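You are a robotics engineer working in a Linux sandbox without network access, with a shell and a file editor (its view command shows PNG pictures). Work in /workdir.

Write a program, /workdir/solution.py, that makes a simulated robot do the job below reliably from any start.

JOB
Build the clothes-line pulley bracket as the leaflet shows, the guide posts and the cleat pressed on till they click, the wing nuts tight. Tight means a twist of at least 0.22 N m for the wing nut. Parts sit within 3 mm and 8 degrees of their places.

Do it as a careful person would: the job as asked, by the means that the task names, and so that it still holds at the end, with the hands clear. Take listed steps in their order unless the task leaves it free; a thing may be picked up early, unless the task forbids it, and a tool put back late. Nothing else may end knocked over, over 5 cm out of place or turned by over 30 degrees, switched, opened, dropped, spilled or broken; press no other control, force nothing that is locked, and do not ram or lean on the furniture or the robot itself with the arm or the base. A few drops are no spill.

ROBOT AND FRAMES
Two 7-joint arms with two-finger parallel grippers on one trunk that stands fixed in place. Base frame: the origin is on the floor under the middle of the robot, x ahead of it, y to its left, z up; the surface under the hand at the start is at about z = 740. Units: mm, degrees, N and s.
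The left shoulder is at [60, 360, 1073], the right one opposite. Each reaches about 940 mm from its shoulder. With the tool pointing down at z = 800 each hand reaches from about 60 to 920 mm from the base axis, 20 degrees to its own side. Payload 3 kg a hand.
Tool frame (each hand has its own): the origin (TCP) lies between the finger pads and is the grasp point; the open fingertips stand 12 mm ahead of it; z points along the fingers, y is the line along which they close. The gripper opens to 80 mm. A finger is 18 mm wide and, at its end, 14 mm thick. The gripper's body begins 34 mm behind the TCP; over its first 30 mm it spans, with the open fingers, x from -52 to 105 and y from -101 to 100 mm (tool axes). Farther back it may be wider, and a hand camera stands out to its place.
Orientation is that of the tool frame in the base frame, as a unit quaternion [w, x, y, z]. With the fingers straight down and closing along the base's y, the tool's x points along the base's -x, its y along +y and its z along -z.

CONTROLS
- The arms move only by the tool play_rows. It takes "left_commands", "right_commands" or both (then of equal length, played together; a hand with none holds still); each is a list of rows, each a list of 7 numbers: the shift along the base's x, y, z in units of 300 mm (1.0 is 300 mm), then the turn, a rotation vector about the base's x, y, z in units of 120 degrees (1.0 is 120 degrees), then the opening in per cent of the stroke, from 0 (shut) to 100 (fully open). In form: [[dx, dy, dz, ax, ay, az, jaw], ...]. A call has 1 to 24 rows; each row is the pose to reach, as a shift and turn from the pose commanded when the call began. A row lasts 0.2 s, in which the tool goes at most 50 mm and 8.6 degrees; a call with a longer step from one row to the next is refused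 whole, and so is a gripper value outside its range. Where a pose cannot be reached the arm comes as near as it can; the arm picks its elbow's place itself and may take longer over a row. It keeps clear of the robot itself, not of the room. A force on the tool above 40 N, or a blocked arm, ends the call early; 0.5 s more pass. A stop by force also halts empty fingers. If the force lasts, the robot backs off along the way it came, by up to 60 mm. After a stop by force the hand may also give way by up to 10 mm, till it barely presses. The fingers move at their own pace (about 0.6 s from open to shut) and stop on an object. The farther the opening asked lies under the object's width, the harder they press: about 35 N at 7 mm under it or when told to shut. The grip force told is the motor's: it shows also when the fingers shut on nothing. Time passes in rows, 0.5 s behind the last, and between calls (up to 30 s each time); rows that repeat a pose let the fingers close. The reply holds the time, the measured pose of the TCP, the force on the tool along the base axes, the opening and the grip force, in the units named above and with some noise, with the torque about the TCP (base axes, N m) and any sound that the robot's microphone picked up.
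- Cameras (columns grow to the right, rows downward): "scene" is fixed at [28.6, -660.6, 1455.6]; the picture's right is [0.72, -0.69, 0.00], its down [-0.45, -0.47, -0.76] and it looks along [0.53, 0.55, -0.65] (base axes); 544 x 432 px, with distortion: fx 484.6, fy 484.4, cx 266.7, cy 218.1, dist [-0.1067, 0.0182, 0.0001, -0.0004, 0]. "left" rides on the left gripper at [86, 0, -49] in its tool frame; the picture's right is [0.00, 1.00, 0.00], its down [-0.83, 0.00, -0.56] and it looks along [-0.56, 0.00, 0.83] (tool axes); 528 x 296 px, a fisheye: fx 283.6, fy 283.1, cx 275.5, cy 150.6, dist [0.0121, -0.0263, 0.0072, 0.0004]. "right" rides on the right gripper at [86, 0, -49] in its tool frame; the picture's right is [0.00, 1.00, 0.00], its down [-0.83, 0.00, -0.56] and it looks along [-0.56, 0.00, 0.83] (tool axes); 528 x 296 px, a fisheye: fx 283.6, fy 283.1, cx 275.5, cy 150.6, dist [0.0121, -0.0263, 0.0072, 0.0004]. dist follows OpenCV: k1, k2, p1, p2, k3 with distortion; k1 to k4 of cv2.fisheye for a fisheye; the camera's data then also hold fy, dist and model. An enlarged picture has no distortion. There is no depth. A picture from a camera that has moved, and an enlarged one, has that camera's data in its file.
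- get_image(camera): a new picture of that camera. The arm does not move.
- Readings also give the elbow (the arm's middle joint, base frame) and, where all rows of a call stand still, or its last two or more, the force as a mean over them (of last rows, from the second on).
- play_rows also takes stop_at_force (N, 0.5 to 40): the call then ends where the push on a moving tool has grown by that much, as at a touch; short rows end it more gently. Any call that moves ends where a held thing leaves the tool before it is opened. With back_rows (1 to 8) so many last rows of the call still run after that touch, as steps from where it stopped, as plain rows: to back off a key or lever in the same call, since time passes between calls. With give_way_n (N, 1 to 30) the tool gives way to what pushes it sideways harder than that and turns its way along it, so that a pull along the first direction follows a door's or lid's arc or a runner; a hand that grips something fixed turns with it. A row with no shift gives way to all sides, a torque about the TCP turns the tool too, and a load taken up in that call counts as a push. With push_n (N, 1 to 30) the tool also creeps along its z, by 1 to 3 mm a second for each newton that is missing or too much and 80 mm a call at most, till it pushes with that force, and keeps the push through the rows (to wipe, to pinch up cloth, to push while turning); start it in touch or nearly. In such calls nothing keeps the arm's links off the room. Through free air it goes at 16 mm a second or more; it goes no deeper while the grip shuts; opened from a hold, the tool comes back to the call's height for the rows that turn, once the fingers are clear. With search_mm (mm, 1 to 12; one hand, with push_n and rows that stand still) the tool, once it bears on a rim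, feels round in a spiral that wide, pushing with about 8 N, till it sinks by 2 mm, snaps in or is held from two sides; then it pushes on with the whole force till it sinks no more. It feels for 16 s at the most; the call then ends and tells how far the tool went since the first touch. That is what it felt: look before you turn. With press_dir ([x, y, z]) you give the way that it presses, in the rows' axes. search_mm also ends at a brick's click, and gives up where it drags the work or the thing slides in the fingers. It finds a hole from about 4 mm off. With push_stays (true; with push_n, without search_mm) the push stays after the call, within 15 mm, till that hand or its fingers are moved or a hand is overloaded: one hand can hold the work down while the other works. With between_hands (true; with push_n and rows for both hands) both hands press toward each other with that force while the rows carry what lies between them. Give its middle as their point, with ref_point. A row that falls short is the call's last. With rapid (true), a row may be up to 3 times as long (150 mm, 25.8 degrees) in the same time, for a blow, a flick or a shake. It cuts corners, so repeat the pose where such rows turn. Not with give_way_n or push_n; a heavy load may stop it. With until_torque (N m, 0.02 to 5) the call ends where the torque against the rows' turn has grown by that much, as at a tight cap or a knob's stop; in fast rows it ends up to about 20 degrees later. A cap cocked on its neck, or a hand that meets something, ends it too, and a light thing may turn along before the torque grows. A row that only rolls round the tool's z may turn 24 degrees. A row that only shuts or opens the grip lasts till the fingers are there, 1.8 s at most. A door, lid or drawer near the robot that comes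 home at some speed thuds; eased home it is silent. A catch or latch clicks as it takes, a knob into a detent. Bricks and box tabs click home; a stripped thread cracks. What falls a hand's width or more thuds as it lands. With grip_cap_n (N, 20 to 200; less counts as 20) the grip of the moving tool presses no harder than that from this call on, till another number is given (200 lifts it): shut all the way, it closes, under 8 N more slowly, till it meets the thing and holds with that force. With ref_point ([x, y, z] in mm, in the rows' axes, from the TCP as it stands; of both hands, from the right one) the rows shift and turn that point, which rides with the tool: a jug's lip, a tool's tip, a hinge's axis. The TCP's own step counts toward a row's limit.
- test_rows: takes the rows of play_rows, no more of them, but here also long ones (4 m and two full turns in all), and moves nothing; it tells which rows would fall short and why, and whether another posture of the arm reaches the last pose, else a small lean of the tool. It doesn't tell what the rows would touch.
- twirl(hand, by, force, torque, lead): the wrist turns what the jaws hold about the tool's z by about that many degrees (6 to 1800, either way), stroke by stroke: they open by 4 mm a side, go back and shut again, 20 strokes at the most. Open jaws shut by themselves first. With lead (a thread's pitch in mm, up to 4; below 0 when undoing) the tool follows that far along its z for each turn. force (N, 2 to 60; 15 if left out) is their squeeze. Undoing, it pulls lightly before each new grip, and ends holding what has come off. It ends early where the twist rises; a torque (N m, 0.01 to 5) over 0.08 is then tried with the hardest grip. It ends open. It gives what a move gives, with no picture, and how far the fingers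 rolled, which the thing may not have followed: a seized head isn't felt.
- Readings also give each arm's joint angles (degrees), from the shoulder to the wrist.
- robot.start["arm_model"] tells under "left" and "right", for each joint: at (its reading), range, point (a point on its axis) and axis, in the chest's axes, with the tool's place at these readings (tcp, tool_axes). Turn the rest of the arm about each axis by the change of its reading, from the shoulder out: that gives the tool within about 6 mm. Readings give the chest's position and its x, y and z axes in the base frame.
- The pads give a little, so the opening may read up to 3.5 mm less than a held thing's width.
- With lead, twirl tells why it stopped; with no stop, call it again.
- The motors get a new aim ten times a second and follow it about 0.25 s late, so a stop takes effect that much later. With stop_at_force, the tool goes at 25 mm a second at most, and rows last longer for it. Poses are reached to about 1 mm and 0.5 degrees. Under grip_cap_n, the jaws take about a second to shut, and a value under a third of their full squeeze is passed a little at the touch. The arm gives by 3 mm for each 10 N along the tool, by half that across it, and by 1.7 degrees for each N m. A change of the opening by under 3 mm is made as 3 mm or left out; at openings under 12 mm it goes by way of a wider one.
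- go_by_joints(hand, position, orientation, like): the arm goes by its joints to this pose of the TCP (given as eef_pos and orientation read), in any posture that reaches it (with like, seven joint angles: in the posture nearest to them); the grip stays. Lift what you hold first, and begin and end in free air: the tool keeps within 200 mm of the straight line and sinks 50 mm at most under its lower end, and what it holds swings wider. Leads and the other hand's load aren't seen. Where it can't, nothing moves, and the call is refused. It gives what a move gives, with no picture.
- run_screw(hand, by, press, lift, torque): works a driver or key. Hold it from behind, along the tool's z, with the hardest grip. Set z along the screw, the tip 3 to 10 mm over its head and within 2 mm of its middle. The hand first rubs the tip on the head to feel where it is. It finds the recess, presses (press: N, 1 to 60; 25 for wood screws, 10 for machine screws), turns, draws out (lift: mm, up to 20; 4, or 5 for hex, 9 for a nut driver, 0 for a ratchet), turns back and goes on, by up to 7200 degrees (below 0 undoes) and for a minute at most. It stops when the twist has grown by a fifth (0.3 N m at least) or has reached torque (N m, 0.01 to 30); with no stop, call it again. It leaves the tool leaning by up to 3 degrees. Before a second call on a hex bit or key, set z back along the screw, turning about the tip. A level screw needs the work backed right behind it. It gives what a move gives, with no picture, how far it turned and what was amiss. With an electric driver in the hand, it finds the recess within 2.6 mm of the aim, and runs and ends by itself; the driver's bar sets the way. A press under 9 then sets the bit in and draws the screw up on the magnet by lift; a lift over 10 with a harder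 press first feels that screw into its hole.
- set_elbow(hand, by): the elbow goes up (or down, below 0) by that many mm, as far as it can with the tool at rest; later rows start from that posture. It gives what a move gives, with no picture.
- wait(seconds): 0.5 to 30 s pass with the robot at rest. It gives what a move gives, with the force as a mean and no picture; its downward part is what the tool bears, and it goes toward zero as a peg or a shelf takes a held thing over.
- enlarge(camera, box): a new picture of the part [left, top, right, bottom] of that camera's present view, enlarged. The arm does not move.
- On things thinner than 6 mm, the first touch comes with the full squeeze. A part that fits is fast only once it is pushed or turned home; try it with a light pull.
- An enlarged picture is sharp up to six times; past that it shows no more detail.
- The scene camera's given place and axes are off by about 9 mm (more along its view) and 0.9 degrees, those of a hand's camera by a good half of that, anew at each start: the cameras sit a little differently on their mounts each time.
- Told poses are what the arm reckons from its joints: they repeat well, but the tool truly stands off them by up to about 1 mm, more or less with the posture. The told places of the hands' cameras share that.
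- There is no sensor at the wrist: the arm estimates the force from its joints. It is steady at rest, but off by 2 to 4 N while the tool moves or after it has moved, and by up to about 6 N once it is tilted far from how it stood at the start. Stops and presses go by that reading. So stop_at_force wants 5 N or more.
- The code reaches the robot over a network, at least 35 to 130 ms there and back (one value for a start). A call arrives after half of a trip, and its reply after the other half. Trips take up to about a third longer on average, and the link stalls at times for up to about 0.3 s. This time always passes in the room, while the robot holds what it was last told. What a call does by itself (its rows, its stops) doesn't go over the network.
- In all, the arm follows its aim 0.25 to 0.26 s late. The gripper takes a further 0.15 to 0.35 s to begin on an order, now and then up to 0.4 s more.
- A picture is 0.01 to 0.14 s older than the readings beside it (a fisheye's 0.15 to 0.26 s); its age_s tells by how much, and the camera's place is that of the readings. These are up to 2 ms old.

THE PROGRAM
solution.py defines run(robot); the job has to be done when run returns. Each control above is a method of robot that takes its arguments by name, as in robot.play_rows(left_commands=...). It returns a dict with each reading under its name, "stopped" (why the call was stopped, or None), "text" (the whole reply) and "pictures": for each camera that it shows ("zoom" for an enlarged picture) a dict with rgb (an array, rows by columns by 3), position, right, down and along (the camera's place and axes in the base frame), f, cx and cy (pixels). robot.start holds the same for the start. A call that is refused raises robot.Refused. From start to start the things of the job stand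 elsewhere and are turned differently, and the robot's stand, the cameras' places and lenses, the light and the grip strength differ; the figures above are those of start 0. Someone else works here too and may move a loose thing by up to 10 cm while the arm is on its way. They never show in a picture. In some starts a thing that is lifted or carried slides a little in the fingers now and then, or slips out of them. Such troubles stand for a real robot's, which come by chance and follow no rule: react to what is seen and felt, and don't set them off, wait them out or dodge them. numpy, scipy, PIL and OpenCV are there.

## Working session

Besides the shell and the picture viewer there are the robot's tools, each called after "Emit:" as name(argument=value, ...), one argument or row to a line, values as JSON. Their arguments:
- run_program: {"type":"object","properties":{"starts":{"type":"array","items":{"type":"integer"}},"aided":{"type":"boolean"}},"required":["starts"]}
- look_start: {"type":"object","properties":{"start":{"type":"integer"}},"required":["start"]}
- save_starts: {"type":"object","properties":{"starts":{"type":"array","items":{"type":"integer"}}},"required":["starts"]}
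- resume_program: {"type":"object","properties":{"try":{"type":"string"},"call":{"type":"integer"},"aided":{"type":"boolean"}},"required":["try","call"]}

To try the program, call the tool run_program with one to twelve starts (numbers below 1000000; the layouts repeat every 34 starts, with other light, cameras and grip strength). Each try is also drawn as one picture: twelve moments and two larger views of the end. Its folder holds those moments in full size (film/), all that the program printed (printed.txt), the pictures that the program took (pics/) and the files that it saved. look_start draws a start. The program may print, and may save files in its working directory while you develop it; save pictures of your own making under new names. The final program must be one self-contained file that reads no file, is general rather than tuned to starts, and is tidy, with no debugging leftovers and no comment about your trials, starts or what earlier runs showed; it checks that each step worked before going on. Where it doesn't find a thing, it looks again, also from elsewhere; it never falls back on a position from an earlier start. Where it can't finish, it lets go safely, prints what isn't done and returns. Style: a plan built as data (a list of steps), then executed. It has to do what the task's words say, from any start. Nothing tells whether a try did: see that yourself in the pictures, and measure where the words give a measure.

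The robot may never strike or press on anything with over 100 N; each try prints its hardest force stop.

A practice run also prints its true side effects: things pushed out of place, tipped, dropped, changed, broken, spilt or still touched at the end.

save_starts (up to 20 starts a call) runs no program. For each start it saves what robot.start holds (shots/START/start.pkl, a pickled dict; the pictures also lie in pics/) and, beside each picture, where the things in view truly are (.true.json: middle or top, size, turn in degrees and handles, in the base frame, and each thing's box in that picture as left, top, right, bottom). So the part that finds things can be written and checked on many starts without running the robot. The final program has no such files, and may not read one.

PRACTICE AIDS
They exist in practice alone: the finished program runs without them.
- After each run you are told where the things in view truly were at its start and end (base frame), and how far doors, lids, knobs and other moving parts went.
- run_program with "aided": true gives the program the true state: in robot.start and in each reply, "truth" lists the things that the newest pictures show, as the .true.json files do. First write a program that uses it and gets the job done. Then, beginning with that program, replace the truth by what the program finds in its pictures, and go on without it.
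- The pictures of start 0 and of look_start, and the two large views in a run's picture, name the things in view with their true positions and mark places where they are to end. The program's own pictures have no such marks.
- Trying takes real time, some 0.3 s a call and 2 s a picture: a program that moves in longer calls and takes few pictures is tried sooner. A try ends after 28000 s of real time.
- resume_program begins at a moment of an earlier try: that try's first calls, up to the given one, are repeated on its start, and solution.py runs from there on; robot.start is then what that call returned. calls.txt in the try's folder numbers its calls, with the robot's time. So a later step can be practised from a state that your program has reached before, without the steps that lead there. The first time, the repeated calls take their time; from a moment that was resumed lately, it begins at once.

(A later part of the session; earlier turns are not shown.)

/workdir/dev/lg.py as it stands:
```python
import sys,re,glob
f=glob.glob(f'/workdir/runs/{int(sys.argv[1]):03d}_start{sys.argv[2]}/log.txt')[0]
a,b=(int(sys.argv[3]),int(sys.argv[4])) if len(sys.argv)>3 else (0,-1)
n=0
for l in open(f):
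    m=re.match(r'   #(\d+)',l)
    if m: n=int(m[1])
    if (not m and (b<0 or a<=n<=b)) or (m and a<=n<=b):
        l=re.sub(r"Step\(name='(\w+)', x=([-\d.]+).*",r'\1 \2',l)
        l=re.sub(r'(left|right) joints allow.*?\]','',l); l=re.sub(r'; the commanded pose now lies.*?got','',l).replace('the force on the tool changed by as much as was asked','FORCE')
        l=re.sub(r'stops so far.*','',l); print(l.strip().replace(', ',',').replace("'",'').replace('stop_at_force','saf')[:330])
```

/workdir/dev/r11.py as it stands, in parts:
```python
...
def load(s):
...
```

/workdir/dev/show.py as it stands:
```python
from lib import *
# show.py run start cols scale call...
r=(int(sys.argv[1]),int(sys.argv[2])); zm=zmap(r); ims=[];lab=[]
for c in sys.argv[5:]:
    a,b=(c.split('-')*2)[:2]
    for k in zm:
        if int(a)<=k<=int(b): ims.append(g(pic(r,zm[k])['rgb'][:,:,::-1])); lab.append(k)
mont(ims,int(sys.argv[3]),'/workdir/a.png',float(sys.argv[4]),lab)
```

```bash
cd /workdir/dev; cat ends.py; python3 ends.py 035 2>&1 | grep -v "^   " | cut -c1-220 | head -20; cat ../src/70_fitting.py
```

```text
from lib import *
run=int(sys.argv[1]); ims=[]; lab=[]
for d in sorted(glob.glob(f'/workdir/runs/{run:03d}_start*')):
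    fs=sorted(glob.glob(d+'/pics/*_zoom.png'),key=lambda f:int(os.path.basename(f).split('_')[0]))
    if fs: ims.append(g(cv2.imread(fs[-2]))); lab.append(d.split('start')[-1])
mont(ims,4,'/workdir/a.png',.6,lab)


# ---------------------------------------------------------------- fitting

PITCH = 1.25            # of the studs' thread
WING_LEAD = 25.0        # degrees by which the wings stand off the pads' faces when the hub is gripped
WING_SLACK = 10.0       # degrees of roll that are lost before the wings follow
FINAL_TURN = 26.0       # degrees on from where the nut is felt to bear
LASTING_TWIST = 0.30    # N m; the 0.22 asked for, and a margin for the reading
NUT_OPENING = 50.0      # clears the wings
BEAR_DOWN = 3.0         # mm, for about 7 N


class Fitter(Worker):
    def measure_bracket(self, step, earlier=()):
        """Looks at the bracket round the step's place; its pose is refined on this view and the earlier ones."""
        arm, world = self.active, self.world
        shape, flat = assembly(tuple(world.fitted)), raised(world.bracket, TABLE - world.bracket[2, 3])
        others = [(SHAPES["nut"], flat @ pose) for done, pose in world.fitted.items() if done.name == "nut"]
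        others += world.unsettled()
        view = arm.look(carry(flat, (step.x, 0, 35)), 75)
        if self.grip:
            view.on_hand.append((SHAPES[self.grip.name], arm.pose @ self.grip.held))
        turned = [flat @ shift(step.x) @ turn(z=yaw) @ shift(-step.x) for yaw in range(-8, 9, 2)]
        guesses = [flat, *best_matches(shape, view, turned, 12, others, count=2)]
        fits = [refine(shape, [view], guess, (3, 3, 0.7, 0.1, 0.1, 1.5), others) for guess in guesses]
        pose = max(fits, key=lambda fit: support(shape, view, fit, others, 0.8))
        if support(shape, view, pose, others, 0.8) < 0.55:
            raise Trouble("the bracket is not where it was")
        world.bracket = pose
        rigid = assembly(tuple(done for done in world.fitted if done.finish == "press"))
        others = world.unsettled() + [(SHAPES[done.name], pose @ seat) for done, seat in world.fitted.items()
                                      if done.finish != "press"]
        pose = refine(rigid, [*earlier, view], pose, (1, 1, 0.5, 0.05, 0.05, 0.5), others, reaches=(1.2, 0.8, 0.5, 0.3))
        if support(rigid, view, pose, others) > 0.6:
            world.bracket = pose
        if world.berth is None:
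            world.berth = world.bracket
        return view

    def seat_of(self, step):
        seat = self.world.bracket @ step.seat
        return shift(*place_of(seat)) @ turn(z=bearing(seat[:3, 0]))

    def goal(self, step, way):
        """The tool's pose that has the held part on its seat."""
        seat, held = self.seat_of(step), self.grip.held
        tool = tool_pose((0, 0, 0), bearing(way.pose[:3, 0]))
        part = tool @ held
        if lean_of(part) > (0.5 if step.name == "bar" else 3):
            tool = turn(*np.cross(part[:3, 2], EZ) * lean_of(part) / math.sin(math.radians(lean_of(part)))) @ tool
        if step.name in ("bar", "cleat"):
            tool = turn(z=wrapped(bearing(seat[:3, 0]) - bearing(part[:3, 0]), 180)) @ tool
        tool = shift(*(place_of(seat) - place_of(tool @ held))) @ tool
        just_on = raised(tool, step.entry - step.bite - step.z - 1)
        if lean_of(part) > 15 or lean_of(part) > 3 and self.world.heights().hand_gap(just_on, self.grip.opening) < -2:
            raise Trouble(f"the {step.name} sits badly in the fingers")
        return tool

    def take_aim(self, step, way):
        """Hovers over the seat and measures it; the bar hides its studs, so it is held to either side of them."""
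        arm, top, views = way.arm, step.top - step.z, []
        self.check_grip()
        for side in (-1, 1) if step.name == "bar" else (0,):
            aside = shift(*(55 * side * self.world.bracket[:3, 1]))
            if side < 1:
                arm.glide(aside @ arm.aim, rest=1)
                self.measure_bracket(step)
            if arm.glide(aside @ raised(self.goal(step, way), top + (30 if side else 16)), rest=1):
                raise self.hindered("met something on its way")
            views.append(self.measure_bracket(step, views))
        arm.glide(raised(self.goal(step, way), top + 12), step=15, rest=1)
        self.check_grip()
        return self.goal(step, way)

    def insert(self, step, way):
        """Lowers the held part onto its peg, stud or tongue, feeling for it if need be."""
        arm, entry, top = way.arm, step.entry - step.z, step.top - step.z
        self.go_above(way)
        for _ in range(3):
            goal = self.take_aim(step, way)
            arm.glide(raised(goal, top + 8), raised(goal, -2), step=2.7, stop_at_force=7)
            if arm.pose[2, 3] > goal[2, 3] + entry - step.bite and self.holding():
                arm.play([arm.aim] * 4, push_n=10, search_mm=4)
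            if not self.holding() or arm.pose[2, 3] < goal[2, 3] + entry - step.bite:
                return
            self.rise(arm)
        raise Trouble(f"the {step.name} would not go on")

    def inspect(self, step):
        """The part's pose on its seat, which is given up if it shows none. The bar's height shows from the side."""
        world = self.world
        for aside in (0, 35, -35):
            if aside or step.name == "bar":
                heading = bearing(world.bracket[:3, 1]) + aside
                self.face(place_of(self.seat_of(step)), (heading, heading + 180))
            self.measure_bracket(step)
            seat = self.seat_of(step)
            view = self.active.look(middle_of(step.name, seat), 75 if step.name == "bar" else 45)
            others = world.around(place_of(seat), 70)
            score, pose = seated(step.name, view, seat, step.entry - step.z, others)
            if score > 0.55:
                return pose
        world.placed = None
        raise Trouble(f"the {step.name} is not on its seat")

    def height_of(self, step):
        """How far the part stands above its seat."""
        return self.inspect(step)[2, 3] - self.seat_of(step)[2, 3]

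    def push_down(self, step, height, forces):
        """Presses straight on the part's top with shut fingers, harder and harder till it clicks."""
        arm = self.active
        tall = SHAPES[step.name].corners[:, 2].max()
        home = moved_to(arm.aim, place_of(self.seat_of(step)) + (0, 0, tall + 12))
        arm.set_jaw(0)
        if not self.lower(arm, raised(home, -7), slow=height + 15):
            raise Trouble(f"the fingers missed the {step.name}")
        unloaded = arm.force[:2]
        for force in forces:
            ease = shift(*(arm.force[:2] - unloaded) / (3 * STIFFNESS), (arm.force[2] - force) / STIFFNESS)
            if self.clicked() or arm.glide(ease @ arm.aim, step=1.5 if force < 40 else 15, rest=2):
                break
        arm.glide(raised(home, height + 45))
        arm.set_jaw(60)

    def clicked(self):
        return any("snap" in sound or "click" in sound for sound in self.heard)

    def press(self, step, way):
        height = self.height_of(step)
        for _ in range(2):
            if not self.clicked():
                self.push_down(step, height, (16, 23, 28, 32, 50))
                height = self.height_of(step)
        if height > (1.5 if self.clicked() else 0.6):
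            raise Trouble(f"the {step.name} has not clicked home")
        return step.seat

    def lay(self, step, way):
        height = self.height_of(step)
        if step.name == "bar" and height > 1.8:
            self.push_down(step, height, (12, 20))
            height = self.height_of(step)
        if height > 2.6:
            raise Trouble(f"the {step.name} has not gone down")
        return step.seat

    # -------- wing nuts

    def homeward(self, step):
        """Strokes drag the bracket toward the hand's axis, so that is set a little toward where it first stood."""
        return np.clip(0.15 * ((self.world.berth - self.world.bracket) @ step.seat)[:2, 3], -2, 2)

    def straddle(self, step, way, nut):
        """Brings the open fingers down beside the hub, their edges just behind the wings; gives the room to roll."""
        arm = way.arm
        if arm is not self.active or apart(arm.aim, way.pose) > 15:
            self.go_above(way)
        wound = bearing(way.pose[:3, 0])
        back = (wound + 25 - bearing(nut[:3, 0]) + WING_LEAD) % 180 - 25
        arm.set_jaw(NUT_OPENING)
        arm.roll(-back - wrapped(bearing(arm.aim[:3, 0]) - wound + 90) + 90)
        pose = tool_pose(place_of(self.seat_of(step)) + (*self.homeward(step), 17), wound - back)
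        if self.lower(arm, pose, slow=27) and arm.pose[2, 3] > pose[2, 3] + 2:
            raise Trouble("the fingers met something over the nut")
        return 180 - back

    def grip_hub(self, arm):
        """Shuts on the hub and bears down on it, which keeps the bracket from turning along."""
        arm.set_jaw(0)
        if not 13 < arm.width < 21:
            self.leave_nut(arm)
            raise Trouble("the fingers did not get the nut's hub")
        arm.roll(0, lift=-BEAR_DOWN)

    @staticmethod
    def leave_nut(arm):
        arm.set_jaw(NUT_OPENING)
        arm.glide(raised(arm.aim, 50), rest=1)

    def run_down(self, arm, room, strokes):
        """Quick strokes while the nut runs free; False if one of them met a twist."""
        self.grip_hub(arm)
        stopped = arm.roll(-min(room, 180), until_torque=0.42)
        while not stopped and strokes > 1:
            strokes -= 1
            arm.set_jaw(NUT_OPENING)
            arm.roll(180, lift=BEAR_DOWN)
            self.grip_hub(arm)
            stopped = arm.roll(-180, until_torque=0.42)
        self.leave_nut(arm)
        return not stopped

    def snug(self, arm, room):
        """One stroke in small steps, summing the twist above 0.2 N m as readings scatter; True once the nut bears."""
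        arm.tare()
        self.grip_hub(arm)
        twists, surplus, bears = [0.0], 0.0, False
        while room > (-45 if surplus else 0) and not bears:
            angle = 4 if surplus or twists[-1] > 0.15 else 11
            room -= angle
            if arm.roll(-angle):
                break
            twists.append(arm.twist())
            surplus = max(0.0, surplus + angle * (twists[-1] - 0.2))
            bears = surplus > 3 or min(twists[-2:]) > 0.5
        self.leave_nut(arm)
        return bears

    def firm_up(self, arm, angle):
        """Leans on the work and turns the nut slowly on by about that angle; gives the twist that lasts."""
        arm.tare()
        self.grip_hub(arm)
        for _ in range(6):
            if arm.force[2] > 16 or arm.roll(0, lift=-2):
                break
        for _ in range(round((angle + WING_SLACK) / 3)):
            if arm.roll(-3, rest=3) or arm.twist() > 0.85:
                break
        arm.call("wait", seconds=2)
        twist = arm.twist()
        arm.roll(2)
        self.leave_nut(arm)
        return twist

    def nut_state(self, step):
        """The nut's pose, its height over its seat and its turn on the bracket."""
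        nut = self.inspect(step)
        return nut, nut[2, 3] - self.seat_of(step)[2, 3], bearing(nut[:3, 0]) - bearing(self.world.bracket[:3, 0])

    def run_home(self, step, way):
        """Screws the nut down till it bears on something."""
        arm, free = way.arm, True
        for _ in range(14):
            nut, height, _ = self.nut_state(step)
            room = self.straddle(step, way, nut)
            strokes = min(5, math.floor(((height - 0.9) / PITCH * 360 - room) / 180) + 1)
            if free and strokes > 0:
                free = self.run_down(arm, room, strokes)
            elif self.snug(arm, room):
                return
            else:
                free = True
        raise Trouble("the nut does not come down")

    def tighten(self, step, way):
        """Turns the nut on from where it bears, till it is both seen and felt to be tight."""
        self.run_home(step, way)
        nut, height, first = self.nut_state(step)
        if height > 1.5:
            raise Trouble("the nut has jammed on its way down")
        beyond = 0.0
        for _ in range(3):
            self.straddle(step, way, nut)
            twist = self.firm_up(way.arm, max(12.0, FINAL_TURN - beyond))
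            nut, _, yaw = self.nut_state(step)
            beyond = wrapped(first - yaw - 45, 180) + 45
            if twist > 1.8 * LASTING_TWIST or twist > LASTING_TWIST and beyond > FINAL_TURN - 8:
                return step.seat @ turn(z=yaw)
        raise Trouble("the nut does not get tight")

    def do(self, step):
        if self.world.placed is step:
            way = min(self.ways_to_fit(step).values(), key=lambda way: way.strain)
            self.go_above(way)
        else:
            way = self.fetch(step)
            self.heard.clear()
            self.insert(step, way)
            self.world.placed = step
            if step.finish == "tighten" and self.holding():
                way.arm.roll(-180, lift=-1.5, axis=place_of(way.arm.pose @ self.grip.held), until_torque=0.42)
            self.let_go()
            way.arm.glide(raised(way.arm.aim, 55), rest=1)
        self.world.fitted[step] = getattr(self, step.finish)(step, way)
        self.world.placed = None
```

```bash
cd /workdir; cat src/35_finding.py; ls shots | head -50 | tr '\n' ' '; ls shots/11 shots/11/pics; head -c 900 shots/11/pics/*scene.true.json
```

```text
# ---------------------------------------------------------------- finding things

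class Grid:
    """Square cells over the table; rows run along x, columns along y."""
    LOW, HIGH = np.array([100.0, -900.0]), np.array([1300.0, 900.0])

    def __init__(self, cell):
        self.cell = cell
        self.size = tuple(np.round((self.HIGH - self.LOW) / cell).astype(int))
        self.places = self.LOW + cell * np.stack(np.indices(self.size), -1)

    def index(self, points):
        cells = np.round((np.asarray(points)[..., :2] - self.LOW) / self.cell).astype(int)
        return np.clip(cells[..., 0], 0, self.size[0] - 1), np.clip(cells[..., 1], 0, self.size[1] - 1)

    def disc(self, radius):
        return cv2.getStructuringElement(cv2.MORPH_ELLIPSE, (2 * round(radius / self.cell) + 1,) * 2)

    def tally(self, views, height, others=()):
        """For each cell at that height, how many views show wood there and how many show something else."""
        points = np.dstack([self.places, np.full(self.size, TABLE + height)])
        counts = np.zeros((2, *self.size), np.float32)
        for view in views:
            where = np.clip(view.pixels(np.eye(4), points), -9, 9999).astype(np.float32)
            free = view.beside(others, 8)
            for count, colour in zip(counts, ("wood", "other")):
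                count += cv2.remap((view.colours[colour] & free).astype(np.float32), where, None, cv2.INTER_LINEAR)
        return counts


def find_patch(views, height, filled, bare, yaws, avoid=()):
    """The pose at which the `filled` rectangles (x, x, y, y) show no wood and the `bare` ones do, and how well."""
    grid = Grid(4.0)
    wood, other = grid.tally(views, height)
    picture = np.where(other + wood > 0, (other - wood) / np.maximum(other + wood, 1) / 2, -0.1)
    picture = picture.astype(np.float32)
    for pose, (x0, x1, y0, y1) in avoid:
        local = (grid.places - pose[:2, 3]) @ pose[:2, :2]
        picture[((local > (x0, y0)) & (local < (x1, y1))).all(-1)] = -0.2
    offsets = grid.cell * (np.stack(np.indices((131, 131)), -1) - 65)
    best = -1.0, None
    for yaw in yaws:
        local = offsets @ turn(z=yaw)[:2, :2]
        inner, outer = (np.any([((local >= (x0, y0)) & (local <= (x1, y1))).all(-1) for x0, x1, y0, y1 in boxes], 0)
                        for boxes in (filled, bare))
        pattern = (inner / inner.sum() - outer / outer.sum()).astype(np.float32)
        scores = cv2.filter2D(picture, -1, pattern, borderType=cv2.BORDER_CONSTANT)
        if scores.max() > best[0]:
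            place = grid.places[np.unravel_index(scores.argmax(), scores.shape)]
            best = float(scores.max()), shift(*place, TABLE) @ turn(z=yaw)
    return best


def find_strip(views, height, half_length, half_width, avoid):
    x, y = half_length, half_width
    bare = [(-x, x, y + 5, y + 17), (-x, x, -y - 17, -y - 5), (x + 8, x + 40, -y, y), (-x - 40, -x - 8, -y, y)]
    return find_patch(views, height, [(-x, x, 2 - y, y - 2)], bare, range(0, 180, 2), avoid)


def mean_support(shape, views, pose, within, others=()):
    counts = [len(view.edges(shape, pose, others)[0]) + 1e-6 for view in views]
    return float(np.average([support(shape, view, pose, others, within) for view in views], weights=counts))


def find_leaflet(views):
    bare = [(-22, -6, -200, 200), (-10, 25, 216, 250), (-10, 25, -250, -216)]
    score, pose = find_patch(views, 0, [(4, 90, -204, 204)], bare, range(-24, 25, 2))
    if score < 0.8:
        raise Trouble("the leaflet was not seen")
    return refine(SHAPES["leaflet"], views, pose, (8, 15, 0, 0, 0, 2), reaches=(12, 8, 6, 4, 3))


def find_bracket(views, leaflet, last, shape):
    def best_of(guesses):
        fits = [refine(shape, views, guess, (15, 15, 0, 0, 0, 2), reaches=(10, 7, 5, 3, 2)) for guess in guesses]
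        return max(((mean_support(shape, views, fit, 2), fit) for fit in fits), key=lambda match: match[0])

    score, pose = (0, None) if last is None else best_of([raised(last, TABLE - last[2, 3])])
    if score < 0.7:
        _, strip = find_strip(views, DECK, 199, 17.5, [(leaflet, (0, 400, -260, 260))])
        score, pose = best_of([strip @ turn(z=yaw) @ shift(along) for yaw in (0, 180) for along in (-16, 0, 16, 32)])
    if score < 0.5:
        raise Trouble("the bracket was not seen")
    return pose


def find_bar(views, leaflet, bracket):
    shape = SHAPES["bar"]
    avoid = [(leaflet, (0, 400, -260, 260)), (bracket, (-215, 205, -24, 24))]
    score, pose = find_strip(views, 20, 140, 12.5, avoid)
    if score < 0.6:
        return None
    fits = [refine(shape, views, raised(pose, height), (12, 12, 0, 0, 0, 2), reaches=(8, 6, 4, 3, 2))
            for height in (14, 0)]
    pose = max(fits, key=lambda fit: mean_support(shape, views, fit, 1.5) + 0.1 * (fit[2, 3] > TABLE + 1))
    return pose if mean_support(shape, views, pose, 3) > 0.55 else None


def overlap(name, view, pose, others):
    """How well the part's silhouette agrees with the patch of its colour there."""
    size = 2 * round(4 * view.scale_at(place_of(pose))) + 1
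    outline = view.silhouette(SHAPES[name], pose)
    counted = (cv2.dilate(outline, np.ones((size, size), np.uint8)) > 0) & view.beside(others, 0)
    colour = KINDS[name].colour
    masks = [view.colours[colour]] + ([view.colours["dark"]] if colour == "grey" else [])
    return max((mask & (outline > 0))[counted].sum() / max((mask | (outline > 0))[counted].sum(), 1) for mask in masks)


def merit(name, view, pose, others):
    """From 0 to 1, how surely the picture shows the part at that pose."""
    return 0.6 * support(SHAPES[name], view, pose, others) + 0.4 * overlap(name, view, pose, others)


def identify(names, view, place, reach, others, step=15):
    """The merit, name and pose of the best explanation for what lies near the place."""
    found = [(0.0, names[0], shift(*place))]
    for name in names:
        shape = SHAPES[name]
        for pose in best_matches(shape, view, resting_poses(name, place, step), reach, others, count=5):
            spin = 0 if KINDS[name].round and abs(pose[2, 2]) > 0.9 else 12
            pose = refine(shape, [view], pose, (3, 3, 0, 0, 0, spin), others)
            found.append((merit(name, view, pose, others), name, pose))
    return max(found, key=lambda match: match[0])


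def identify_bar(view, pose, reach, others):
    """The support and pose of the keeper bar near that pose, on its blocks or on the table."""
    shape, flat = SHAPES["bar"], on_table("bar", pose)
    guesses = [raised(flat, height) @ turn(z=yaw) for height in (0, 14) for yaw in (-4, -2, 0, 2, 4)]
    fits = [refine(shape, [view], guess, (3, 3, 0, 0, 0, 2), others)
            for guess in best_matches(shape, view, guesses, reach, others, count=6)]
    return max(((support(shape, view, fit, others, 0.8), fit) for fit in fits), key=lambda match: match[0])


def blobs(view, others):
    """Colour, place and area of each patch that has the size of a part."""
    free = view.beside(others)
    for colour in ("green", "red", "brass", "grey", "dark"):
        mask = cv2.morphologyEx(view.colours[colour].astype(np.uint8), cv2.MORPH_OPEN, np.ones((3, 3), np.uint8))
        mask = cv2.morphologyEx(mask & free, cv2.MORPH_CLOSE, np.ones((5, 5), np.uint8))
        _, _, stats, centres = cv2.connectedComponentsWithStats(mask)
        for (left, top, wide, high, count), centre in zip(stats[1:], centres[1:]):
            place = view.on_level(centre, TABLE + 10)
            area = count / view.scale_at(place) ** 2
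            whole = min(left, top) > 0 and (np.array([left + wide, top + high]) < view.size).all()
            low, high = {"green": (700, 6000), "red": (250, 1800)}.get(colour, (90, 1100))
            if whole and low < area < high:
                yield "grey" if colour == "dark" else colour, place


@dataclass(eq=False)
class Part:
    name: str
    pose: np.ndarray
    merit: float = 1.0

    @property
    def middle(self):
        return middle_of(self.name, self.pose)


def find_parts(wanted, views, others, possible):
    """The wanted small parts that the views show at possible places, the surest first."""
    sightings = [(length((place - place_of(view.camera))[:2]), colour, place, view)
                 for view in views for colour, place in blobs(view, others) if possible(place)]
    parts = []
    for _, colour, place, view in sorted(sightings, key=lambda sighting: sighting[0]):
        names = [name for name in wanted if KINDS[name].colour == colour and name != "bar"]
        if names and not any(part.merit > 0.7 and length((part.middle - place)[:2]) < 18 for part in parts):
            score, name, pose = identify(names, view, place, 8, others, step=20)
            if score > 0.5:
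                parts.append(Part(name, pose, score))
    kept = []
    for part in sorted(parts, key=lambda part: -part.merit):
        if all(length((part.middle - other.middle)[:2]) > 18 for other in kept):
            kept.append(part)
    return kept


def open_end_down(view, pose):
    """A post's pose, ends swapped if need be: the open end shows a hole, and the seam lies farther from it."""
    pose = refine(SHAPES["post"], [view], pose, (2, 2, 0, 0, 0, 0))
    eye = carry(inverse(pose), place_of(view.camera))
    tone = cv2.GaussianBlur(np.log(view.rgb.astype(np.float32).mean(2) + 15), (0, 0), 1)

    def tones(points):
        return cv2.remap(tone, view.pixels(pose, points).astype(np.float32), None, cv2.INTER_LINEAR)

    if abs(eye[2]) > 0.9 * length(eye):
        closed = tones(np.array([ring(radius, 21 * (eye[2] > 0)) for radius in range(1, 6)])).std() < 0.13
        right = closed == (eye[2] > 0)
    else:
        side = tones(np.array([[7 * toward(bearing(eye) + angle) + z * EZ for z in np.arange(6, 15, 0.05)]
                               for angle in range(-56, 57, 2)]))
        lines = cv2.GaussianBlur(side, (0, 0), 2, sigmaY=4) - cv2.GaussianBlur(side, (0, 0), 8, sigmaY=4)
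        low, high = (half.max() for half in np.array_split((lines ** 2).mean(0)[20:-20], 2))
        right = high > low
    return pose if right else pose @ shift(z=21) @ turn(x=180)


def camera_mount(sights):
    """How a hand's camera really sits, from sights of that hand's pads at several openings."""
    leeway, marks = np.array([5, 5, 5, 0.4, 0.4, 0.4]), []
    for sight in sights:
        view, shape, pose = sight.view, sight.shape, sight.pose_of(None)
        ray = place_of(pose) - place_of(view.camera)
        guesses = [shift(*(share * ray)) @ pose for share in np.linspace(-0.18, 0.18, 19)]
        fits = [refine(shape, [view], guess, (4, 4, 4, 0.7, 0.7, 0.7), reaches=(2.5, 1.5, 1, 0.6, 0.4))
                for guess in best_matches(shape, view, guesses, 24, count=5)]
        points, pixels, _, _ = view.edges(shape, max(fits, key=lambda fit: support(shape, view, fit)))
        marks.append((view, pose, points[::20], pixels[::20]))

    def misses(mount):
        return np.concatenate([mount / leeway] + [(view.pixels(pose, points, view.camera_for(mount)) - pixels).ravel()
                                                  for view, pose, points, pixels in marks])

    first = least_squares(misses, np.zeros(6), loss="soft_l1").x
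    mount = fit_outline(sights, leeway, (1.5, 1, 0.6, 0.4, 0.3, 0.3), lambda values: values, first)
    if min(support(sight.shape, sight.view, sight.pose_of(None)) for sight in sights) < 0.6:
        raise Trouble("a camera did not see its own fingers well")
    return mount


def seated(name, view, seat, highest, others):
    """The support and the pose of the best match for the part anywhere on the axis of its seat."""
    shape, yaws = SHAPES[name], range(0, 180, 10) if name == "nut" else [0]
    poses = [seat @ shift(z=z) @ turn(z=yaw) for z in np.arange(-1, highest + 0.1, 1.0) for yaw in yaws]
    poses.sort(key=lambda pose: -support(shape, view, pose, others, within=0.8))
    lowest = next(pose for pose in poses if abs(pose[2, 3] - seat[2, 3]) < 1.1)
    leeway = (0.2, 0.2, 1.5, 0, 1 if name == "bar" else 0, 0 if KINDS[name].round else 6)
    fits = [refine(shape, [view], pose, leeway, others, frame=pose, reaches=(1.6, 1.2, 0.8, 0.5, 0.4))
            for pose in [lowest, *poses[:3]]]
    return max(((support(shape, view, fit, others), fit) for fit in fits), key=lambda match: match[0])


def in_hand(name, view, tool, held):
    """The support and the pose, in the tool's frame, of a part that may have slid since it was taken."""
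    shape, pads, sinks = SHAPES[name], tool @ shift(z=3), np.arange(-1.5, 11, 1.5)
    if name == "bar":
        firm, loose, alongs, leans = (3, 0.5, 1, 0.1, 0.5, 0.5), (3, 0.5, 2, 0.1, 2, 0.5), (-4, -2, 0, 2, 4), (-8, 9, 2)
    else:
        firm, loose, alongs, leans = (0.2, 0.2, 0.1, 0, 1, 0.3), (0.1, 0.2, 2, 0, 5, 0.3), (0,), (-30, 31, 6)
    kept = refine(shape, [view], tool @ held, firm, frame=pads, reaches=(1.2, 0.8, 0.5, 0.4))
    guesses = [pads @ shift(x, 0, z) @ turn(y=lean) @ shift(z=-3) @ held
               for x in alongs for z in sinks for lean in range(*leans)]
    guesses.sort(key=lambda guess: -support(shape, view, guess, within=1.0))
    slid = [refine(shape, [view], guess, loose, frame=pads, reaches=(1.5, 1, 0.6, 0.4)) for guess in guesses[:4]]
    pose = max([kept] + slid, key=lambda fit: support(shape, view, fit) + 0.06 * (fit is kept and name != "bar"))
    return support(shape, view, pose), inverse(tool) @ pose
0 1 10 11 12 13 14 15 16 17 18 19 2 20 21 22 23 24 25 26 27 28 29 3 30 31 32 33 4 5 6 7 8 9 shots/11:
pics
start.pkl

shots/11/pics:
000_left.json
000_left.png
000_left.true.json
000_right.json
000_right.png
000_right.true.json
000_scene.json
000_scene.png
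000_scene.true.json
{"time_s": 0.0, "things": [{"name": "pulley bracket arm", "centre": [645.0, 1.0, 771.0], "size": [398.0, 100.0, 62.0], "yaw": -90.0, "tilt": 0, "foot_top_z": [740.0, 802.0], "box": [240, 190, 356, 283]}, {"name": "keeper bar", "centre": [748.0, -10.0, 758.0], "size": [280.0, 25.0, 8.0], "yaw": -91.0, "tilt": 0, "foot_top_z": [754.0, 762.0], "box": [239, 185, 316, 237]}, {"name": "flanged bush", "centre": [742.0, -222.0, 751.0], "size": [22.0, 21.0, 22.0], "yaw": -4.0, "tilt": 0, "foot_top_z": [740.0, 762.0], "box": [323, 177, 330, 186]}, {"name": "line pulley", "centre": [593.0, 336.0, 748.0], "size": [52.0, 52.0, 17.0], "yaw": 122.0, "tilt": 0, "foot_top_z": [740.0, 757.0], "box": [219, 305, 246, 331]}, {"name": "flanged bush", "centre": [878.0, -275.0, 751.0], "size": [22.0, 21.0, 22.0], "yaw": -100.0, "tilt": 0, "foot_top_z": [740.0, 762.0]}, {"name": "line pulley", "centre": [846.0, 
```

```bash
cd /workdir/dev; cat > far.py <<'E'
import json,glob,numpy as np
def layout(n):
    T={}
    for c in ('scene','left','right'):
        for t in json.load(open(f'/workdir/shots/{n}/pics/000_{c}.true.json'))['things']:
            T[(t['name'],tuple(t['centre']))]=t
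    return list(T.values())
if __name__=='__main__':
  rows=[]
  for n in range(34):
    L=layout(n)
    for t in L:
        x,y,z=t['centre']
        if any(k in t['name'] for k in('bush','pulley','nut','post','cleat')) and 'bracket' not in t['name']:
            rows.append((round(np.hypot(x-60,abs(y)-360)),round(np.hypot(x,y)),n,t['name'],x,y,t['tilt'],t['yaw']))
    print(n,len(L),end='; ')
  print()
  for r in sorted(rows,reverse=True)[:32]: print(r)
E
python3 far.py; cat ../runs/035_start147/printed.txt | head -5; python3 lg.py 035 164 | tail -40 | cut -c1-170
```

```text
0 16; 1 16; 2 16; 3 16; 4 16; 5 16; 6 16; 7 16; 8 16; 9 16; 10 16; 11 16; 12 16; 13 16; 14 16; 15 16; 16 16; 17 16; 18 16; 19 16; 20 16; 21 16; 22 16; 23 16; 24 16; 25 16; 26 16; 27 16; 28 16; 29 16; 30 16; 31 16; 32 16; 33 16; 
(883, 1030, 11, 'line pulley', 941.0, 419.0, 0, 147.0)
(871, 1017, 22, 'guide post', 929.0, 415.0, 89, -41.0)
(871, 937, 28, 'wing nut', 916.0, -199.0, 90, -118.0)
(862, 1045, 28, 'line pulley', 908.0, 517.0, 0, 157.0)
(860, 1004, 18, 'line pulley', 919.0, 404.0, 0, -61.0)
(858, 903, 6, 'flanged bush', 891.0, -147.0, 0, -85.0)
(839, 979, 12, 'wing nut', 898.0, -390.0, 90, -90.0)
(839, 918, 20, 'flanged bush', 889.0, -229.0, 0, -163.0)
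(836, 934, 16, 'line pulley', 892.0, 276.0, 0, 157.0)
(836, 827, 11, 'line pulley', 827.0, 28.0, 0, 67.0)
(833, 847, 28, 'wing nut', 843.0, -77.0, 90, 131.0)
(830, 928, 7, 'guide post', 886.0, 276.0, 89, 125.0)
(829, 952, 9, 'line pulley', 889.0, 340.0, 0, -131.0)
(826, 918, 1, 'flanged bush', 880.0, -262.0, 0, 16.0)
(826, 867, 3, 'wing nut', 856.0, -140.0, 90, -87.0)
(825, 813, 14, 'wing nut', 813.0, 23.0, 90, -110.0)
(823, 940, 32, 'flanged bush', 882.0, -325.0, 0, 98.0)
(822, 920, 11, 'flanged bush', 878.0, -275.0, 0, -100.0)
(822, 909, 6, 'wing nut', 874.0, -249.0, 90, 5.0)
(819, 924, 31, 'flanged bush', 876.0, -295.0, 0, -26.0)
(819, 895, 32, 'line pulley', 867.0, 222.0, 0, -10.0)
(816, 921, 0, 'line pulley', 873.0, 294.0, 0, 84.0)
(815, 804, 12, 'flanged bush', 804.0, -27.0, 0, -107.0)
(814, 928, 13, 'wing nut', 873.0, -316.0, 90, 26.0)
(813, 905, 17, 'guide post', 867.0, 258.0, 89, -45.0)
(812, 932, 21, 'line pulley', 871.0, 331.0, 0, 98.0)
(811, 915, 25, 'wing nut', 868.0, -290.0, 90, 73.0)
(810, 931, 25, 'guide post', 870.0, 332.0, 89, 92.0)
(809, 872, 33, 'wing nut', 851.0, -189.0, 90, 124.0)
(808, 793, 28, 'flanged bush', 793.0, -21.0, 0, -38.0)
(807, 939, 31, 'wing nut', 867.0, -361.0, 90, 21.0)
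(802, 889, 8, 'flanged bush', 854.0, -246.0, 0, -21.0)
post at -80 mm: the post has not clicked home
post at 0 mm: the post sits badly in the fingers
post at 0 mm: the post has not clicked home
pulley at 120 mm: no hand can take the pulley
pulley at 120 mm: no hand can take the pulley
in_hand pulley 0.90 [0.7,-0.4,0.3,-0.0,0.8,-0.0]
insert foot above seat 0.1
measure_bracket (589.2,180.9,740.4|yaw-87.7 lean0.3 to-63)
seated pulley 0.89 [0.0,-0.3,-0.4,0.0,0.0,0.0]
STEP pulley 40.0 call 444 t 581.4
measure pulley True 0.92 (713.5,588.9,740.0|yaw0.0 lean0.0 to0)
measure pulley True 0.95 (713.7,588.5,740.0|yaw0.0 lean0.0 to0)
pick left pulley tilt 0 w=50.3
in_hand pulley 0.89 [0.4,-0.3,0.1,-0.0,0.9,-0.0]
measure_bracket (589.2,181.2,740.5|yaw-87.7 lean0.3 to-64)
measure_bracket (589.3,180.6,740.3|yaw-87.7 lean0.3 to-64)
in_hand pulley 0.90 [0.4,-0.2,0.1,-0.0,0.8,-0.0]
insert foot above seat 0.2
measure_bracket (589.2,180.6,740.3|yaw-87.7 lean0.3 to-66)
seated pulley 0.85 [-0.1,-0.0,-0.3,0.0,0.0,0.0]
STEP pulley 120.0 call 474 t 621.0
TROUBLE 474 no pulley was found
survey (588.5,179.4,740.0|yaw-87.5 lean0.3 to-66) bar:1.00@697,150/0 cleat:0.88@651,-172/90 nut:0.85@591,-69/90 nut:0.74@722,-139/90 nut:0.72@914,-199/90 nut:0.60@565,-60
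STEP pulley 120.0 call 496 t 644.8
TROUBLE 496 no pulley was found
survey (588.2,179.2,740.0|yaw-87.6 lean0.3 to-66) bar:1.00@697,150/0 cleat:0.84@651,-172/90 nut:0.72@723,-138/90 nut:0.72@840,-75/90 nut:0.71@590,-70/90 nut:0.69@913,-199
STEP pulley 120.0 call 517 t 670.7
TROUBLE 517 no pulley was found
survey (588.3,179.2,740.0|yaw-87.5 lean0.3 to-66) bar:1.00@697,150/0 cleat:0.89@651,-171/90 nut:0.78@723,-138/90 nut:0.73@592,-69/90 nut:0.73@914,-199/90 nut:0.55@715,-61
STEP pulley 120.0 call 538 t 700.0
TROUBLE 538 no pulley was found
survey (588.5,179.3,740.0|yaw-87.6 lean0.3 to-66) bar:1.00@698,150/0 cleat:0.90@651,-172/90 nut:0.82@723,-138/90 nut:0.77@591,-69/90 nut:0.71@913,-199/90 nut:0.68@839,-75
STEP pulley 120.0 call 559 t 725.7
TROUBLE 559 no pulley was found
survey (588.6,179.1,740.0|yaw-87.5 lean0.3 to-66) bar:1.00@697,150/0 cleat:0.88@651,-172/90 nut:0.83@592,-69/90 nut:0.75@722,-139/90 nut:0.73@914,-199/90 nut:0.70@841,-77
STEP pulley 120.0 call 580 t 753.8
TROUBLE 580 no pulley was found
survey (588.2,179.1,740.0|yaw-87.6 lean0.3 to-66) bar:1.00@697,150/0 cleat:0.85@651,-172/90 nut:0.77@590,-70/90 nut:0.72@723,-138/90 nut:0.70@913,-200/90 nut:0.69@840,-75
STEP pulley 120.0 call 601 t 779.7
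measure pulley True 0.78 (906.0,516.5,740.0|yaw0.0 lean0.0 to0)
measure pulley True 0.93 (906.1,518.8,740.0|yaw0.0 lean0.0 to0)
TROUBLE 612 the fingers did not get the pulley
survey (588.5,179.3,740.0|yaw-87.6 lean0.3 to-66) bar:1.00@698,150/0 cleat:0.90@651,-172/90 nut:0.78@723,-138/90 nut:0.72@590,-70/90 nut:0.72@913,-199/90 nut:0.71@841,-76
STEP pulley 120.0 call 634 t 828.6
TROUBLE 634 no pulley was found
```

```bash
cd /workdir/dev; python3 lg.py 035 164 | grep "^survey" | cut -c1-400 | sed -n '1p;2p;7,9p'; sed -n '600,614p' ../runs/035_start164/calls.txt | cut -c1-200; python3 show.py 35 164 3 .6 474-496
```

```text
survey (587.9,180.7,740.0|yaw-87.6 lean0.0 to0) bar:1.00@698,150/0 cleat:0.89@651,-172/90 bush:0.85@789,81/0 nut:0.84@591,-69/90 post:0.83@765,282/90 post:0.83@634,447/90 pulley:0.81@459,437/0 bush:0.81@791,-21/0 nut:0.80@723,-138/90 bush:0.76@484,14/0 bush:0.76@647,-96/0 pulley:0.76@711,588/0 pulley:0.74@790,534/0 nut:0.70@914,
survey (588.5,179.4,740.0|yaw-87.5 lean0.3 to-66) bar:1.00@697,150/0 cleat:0.88@651,-172/90 nut:0.85@591,-69/90 nut:0.74@722,-139/90 nut:0.72@914,-199/90 nut:0.60@565,-600/180 nut:0.57@903,-554/120
survey (588.2,179.1,740.0|yaw-87.6 lean0.3 to-66) bar:1.00@697,150/0 cleat:0.85@651,-172/90 nut:0.77@590,-70/90 nut:0.72@723,-138/90 nut:0.70@913,-200/90 nut:0.69@840,-75/90 nut:0.54@716,-597/0 pulley:0.51@891,503/90 nut:0.50@784,-649/120
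survey (588.5,179.3,740.0|yaw-87.6 lean0.3 to-66) bar:1.00@698,150/0 cleat:0.90@651,-172/90 nut:0.78@723,-138/90 nut:0.72@590,-70/90 nut:0.72@913,-199/90 nut:0.71@841,-76/90 nut:0.54@720,-606/0 nut:0.51@582,-608/0 nut:0.50@947,-493/180
600 779.8 s enlarge
601 780.0 s enlarge
602 791.6 s go_by_joints
603 792.7 s wait
604 792.9 s enlarge
605 797.0 s go_by_joints
606 798.1 s wait
607 798.2 s enlarge
608 799.4 s play_rows
609 800.8 s play_rows
610 803.5 s play_rows
611 805.1 s play_rows
612 806.8 s play_rows
613 808.0 s play_rows
614 810.9 s go_by_joints
```

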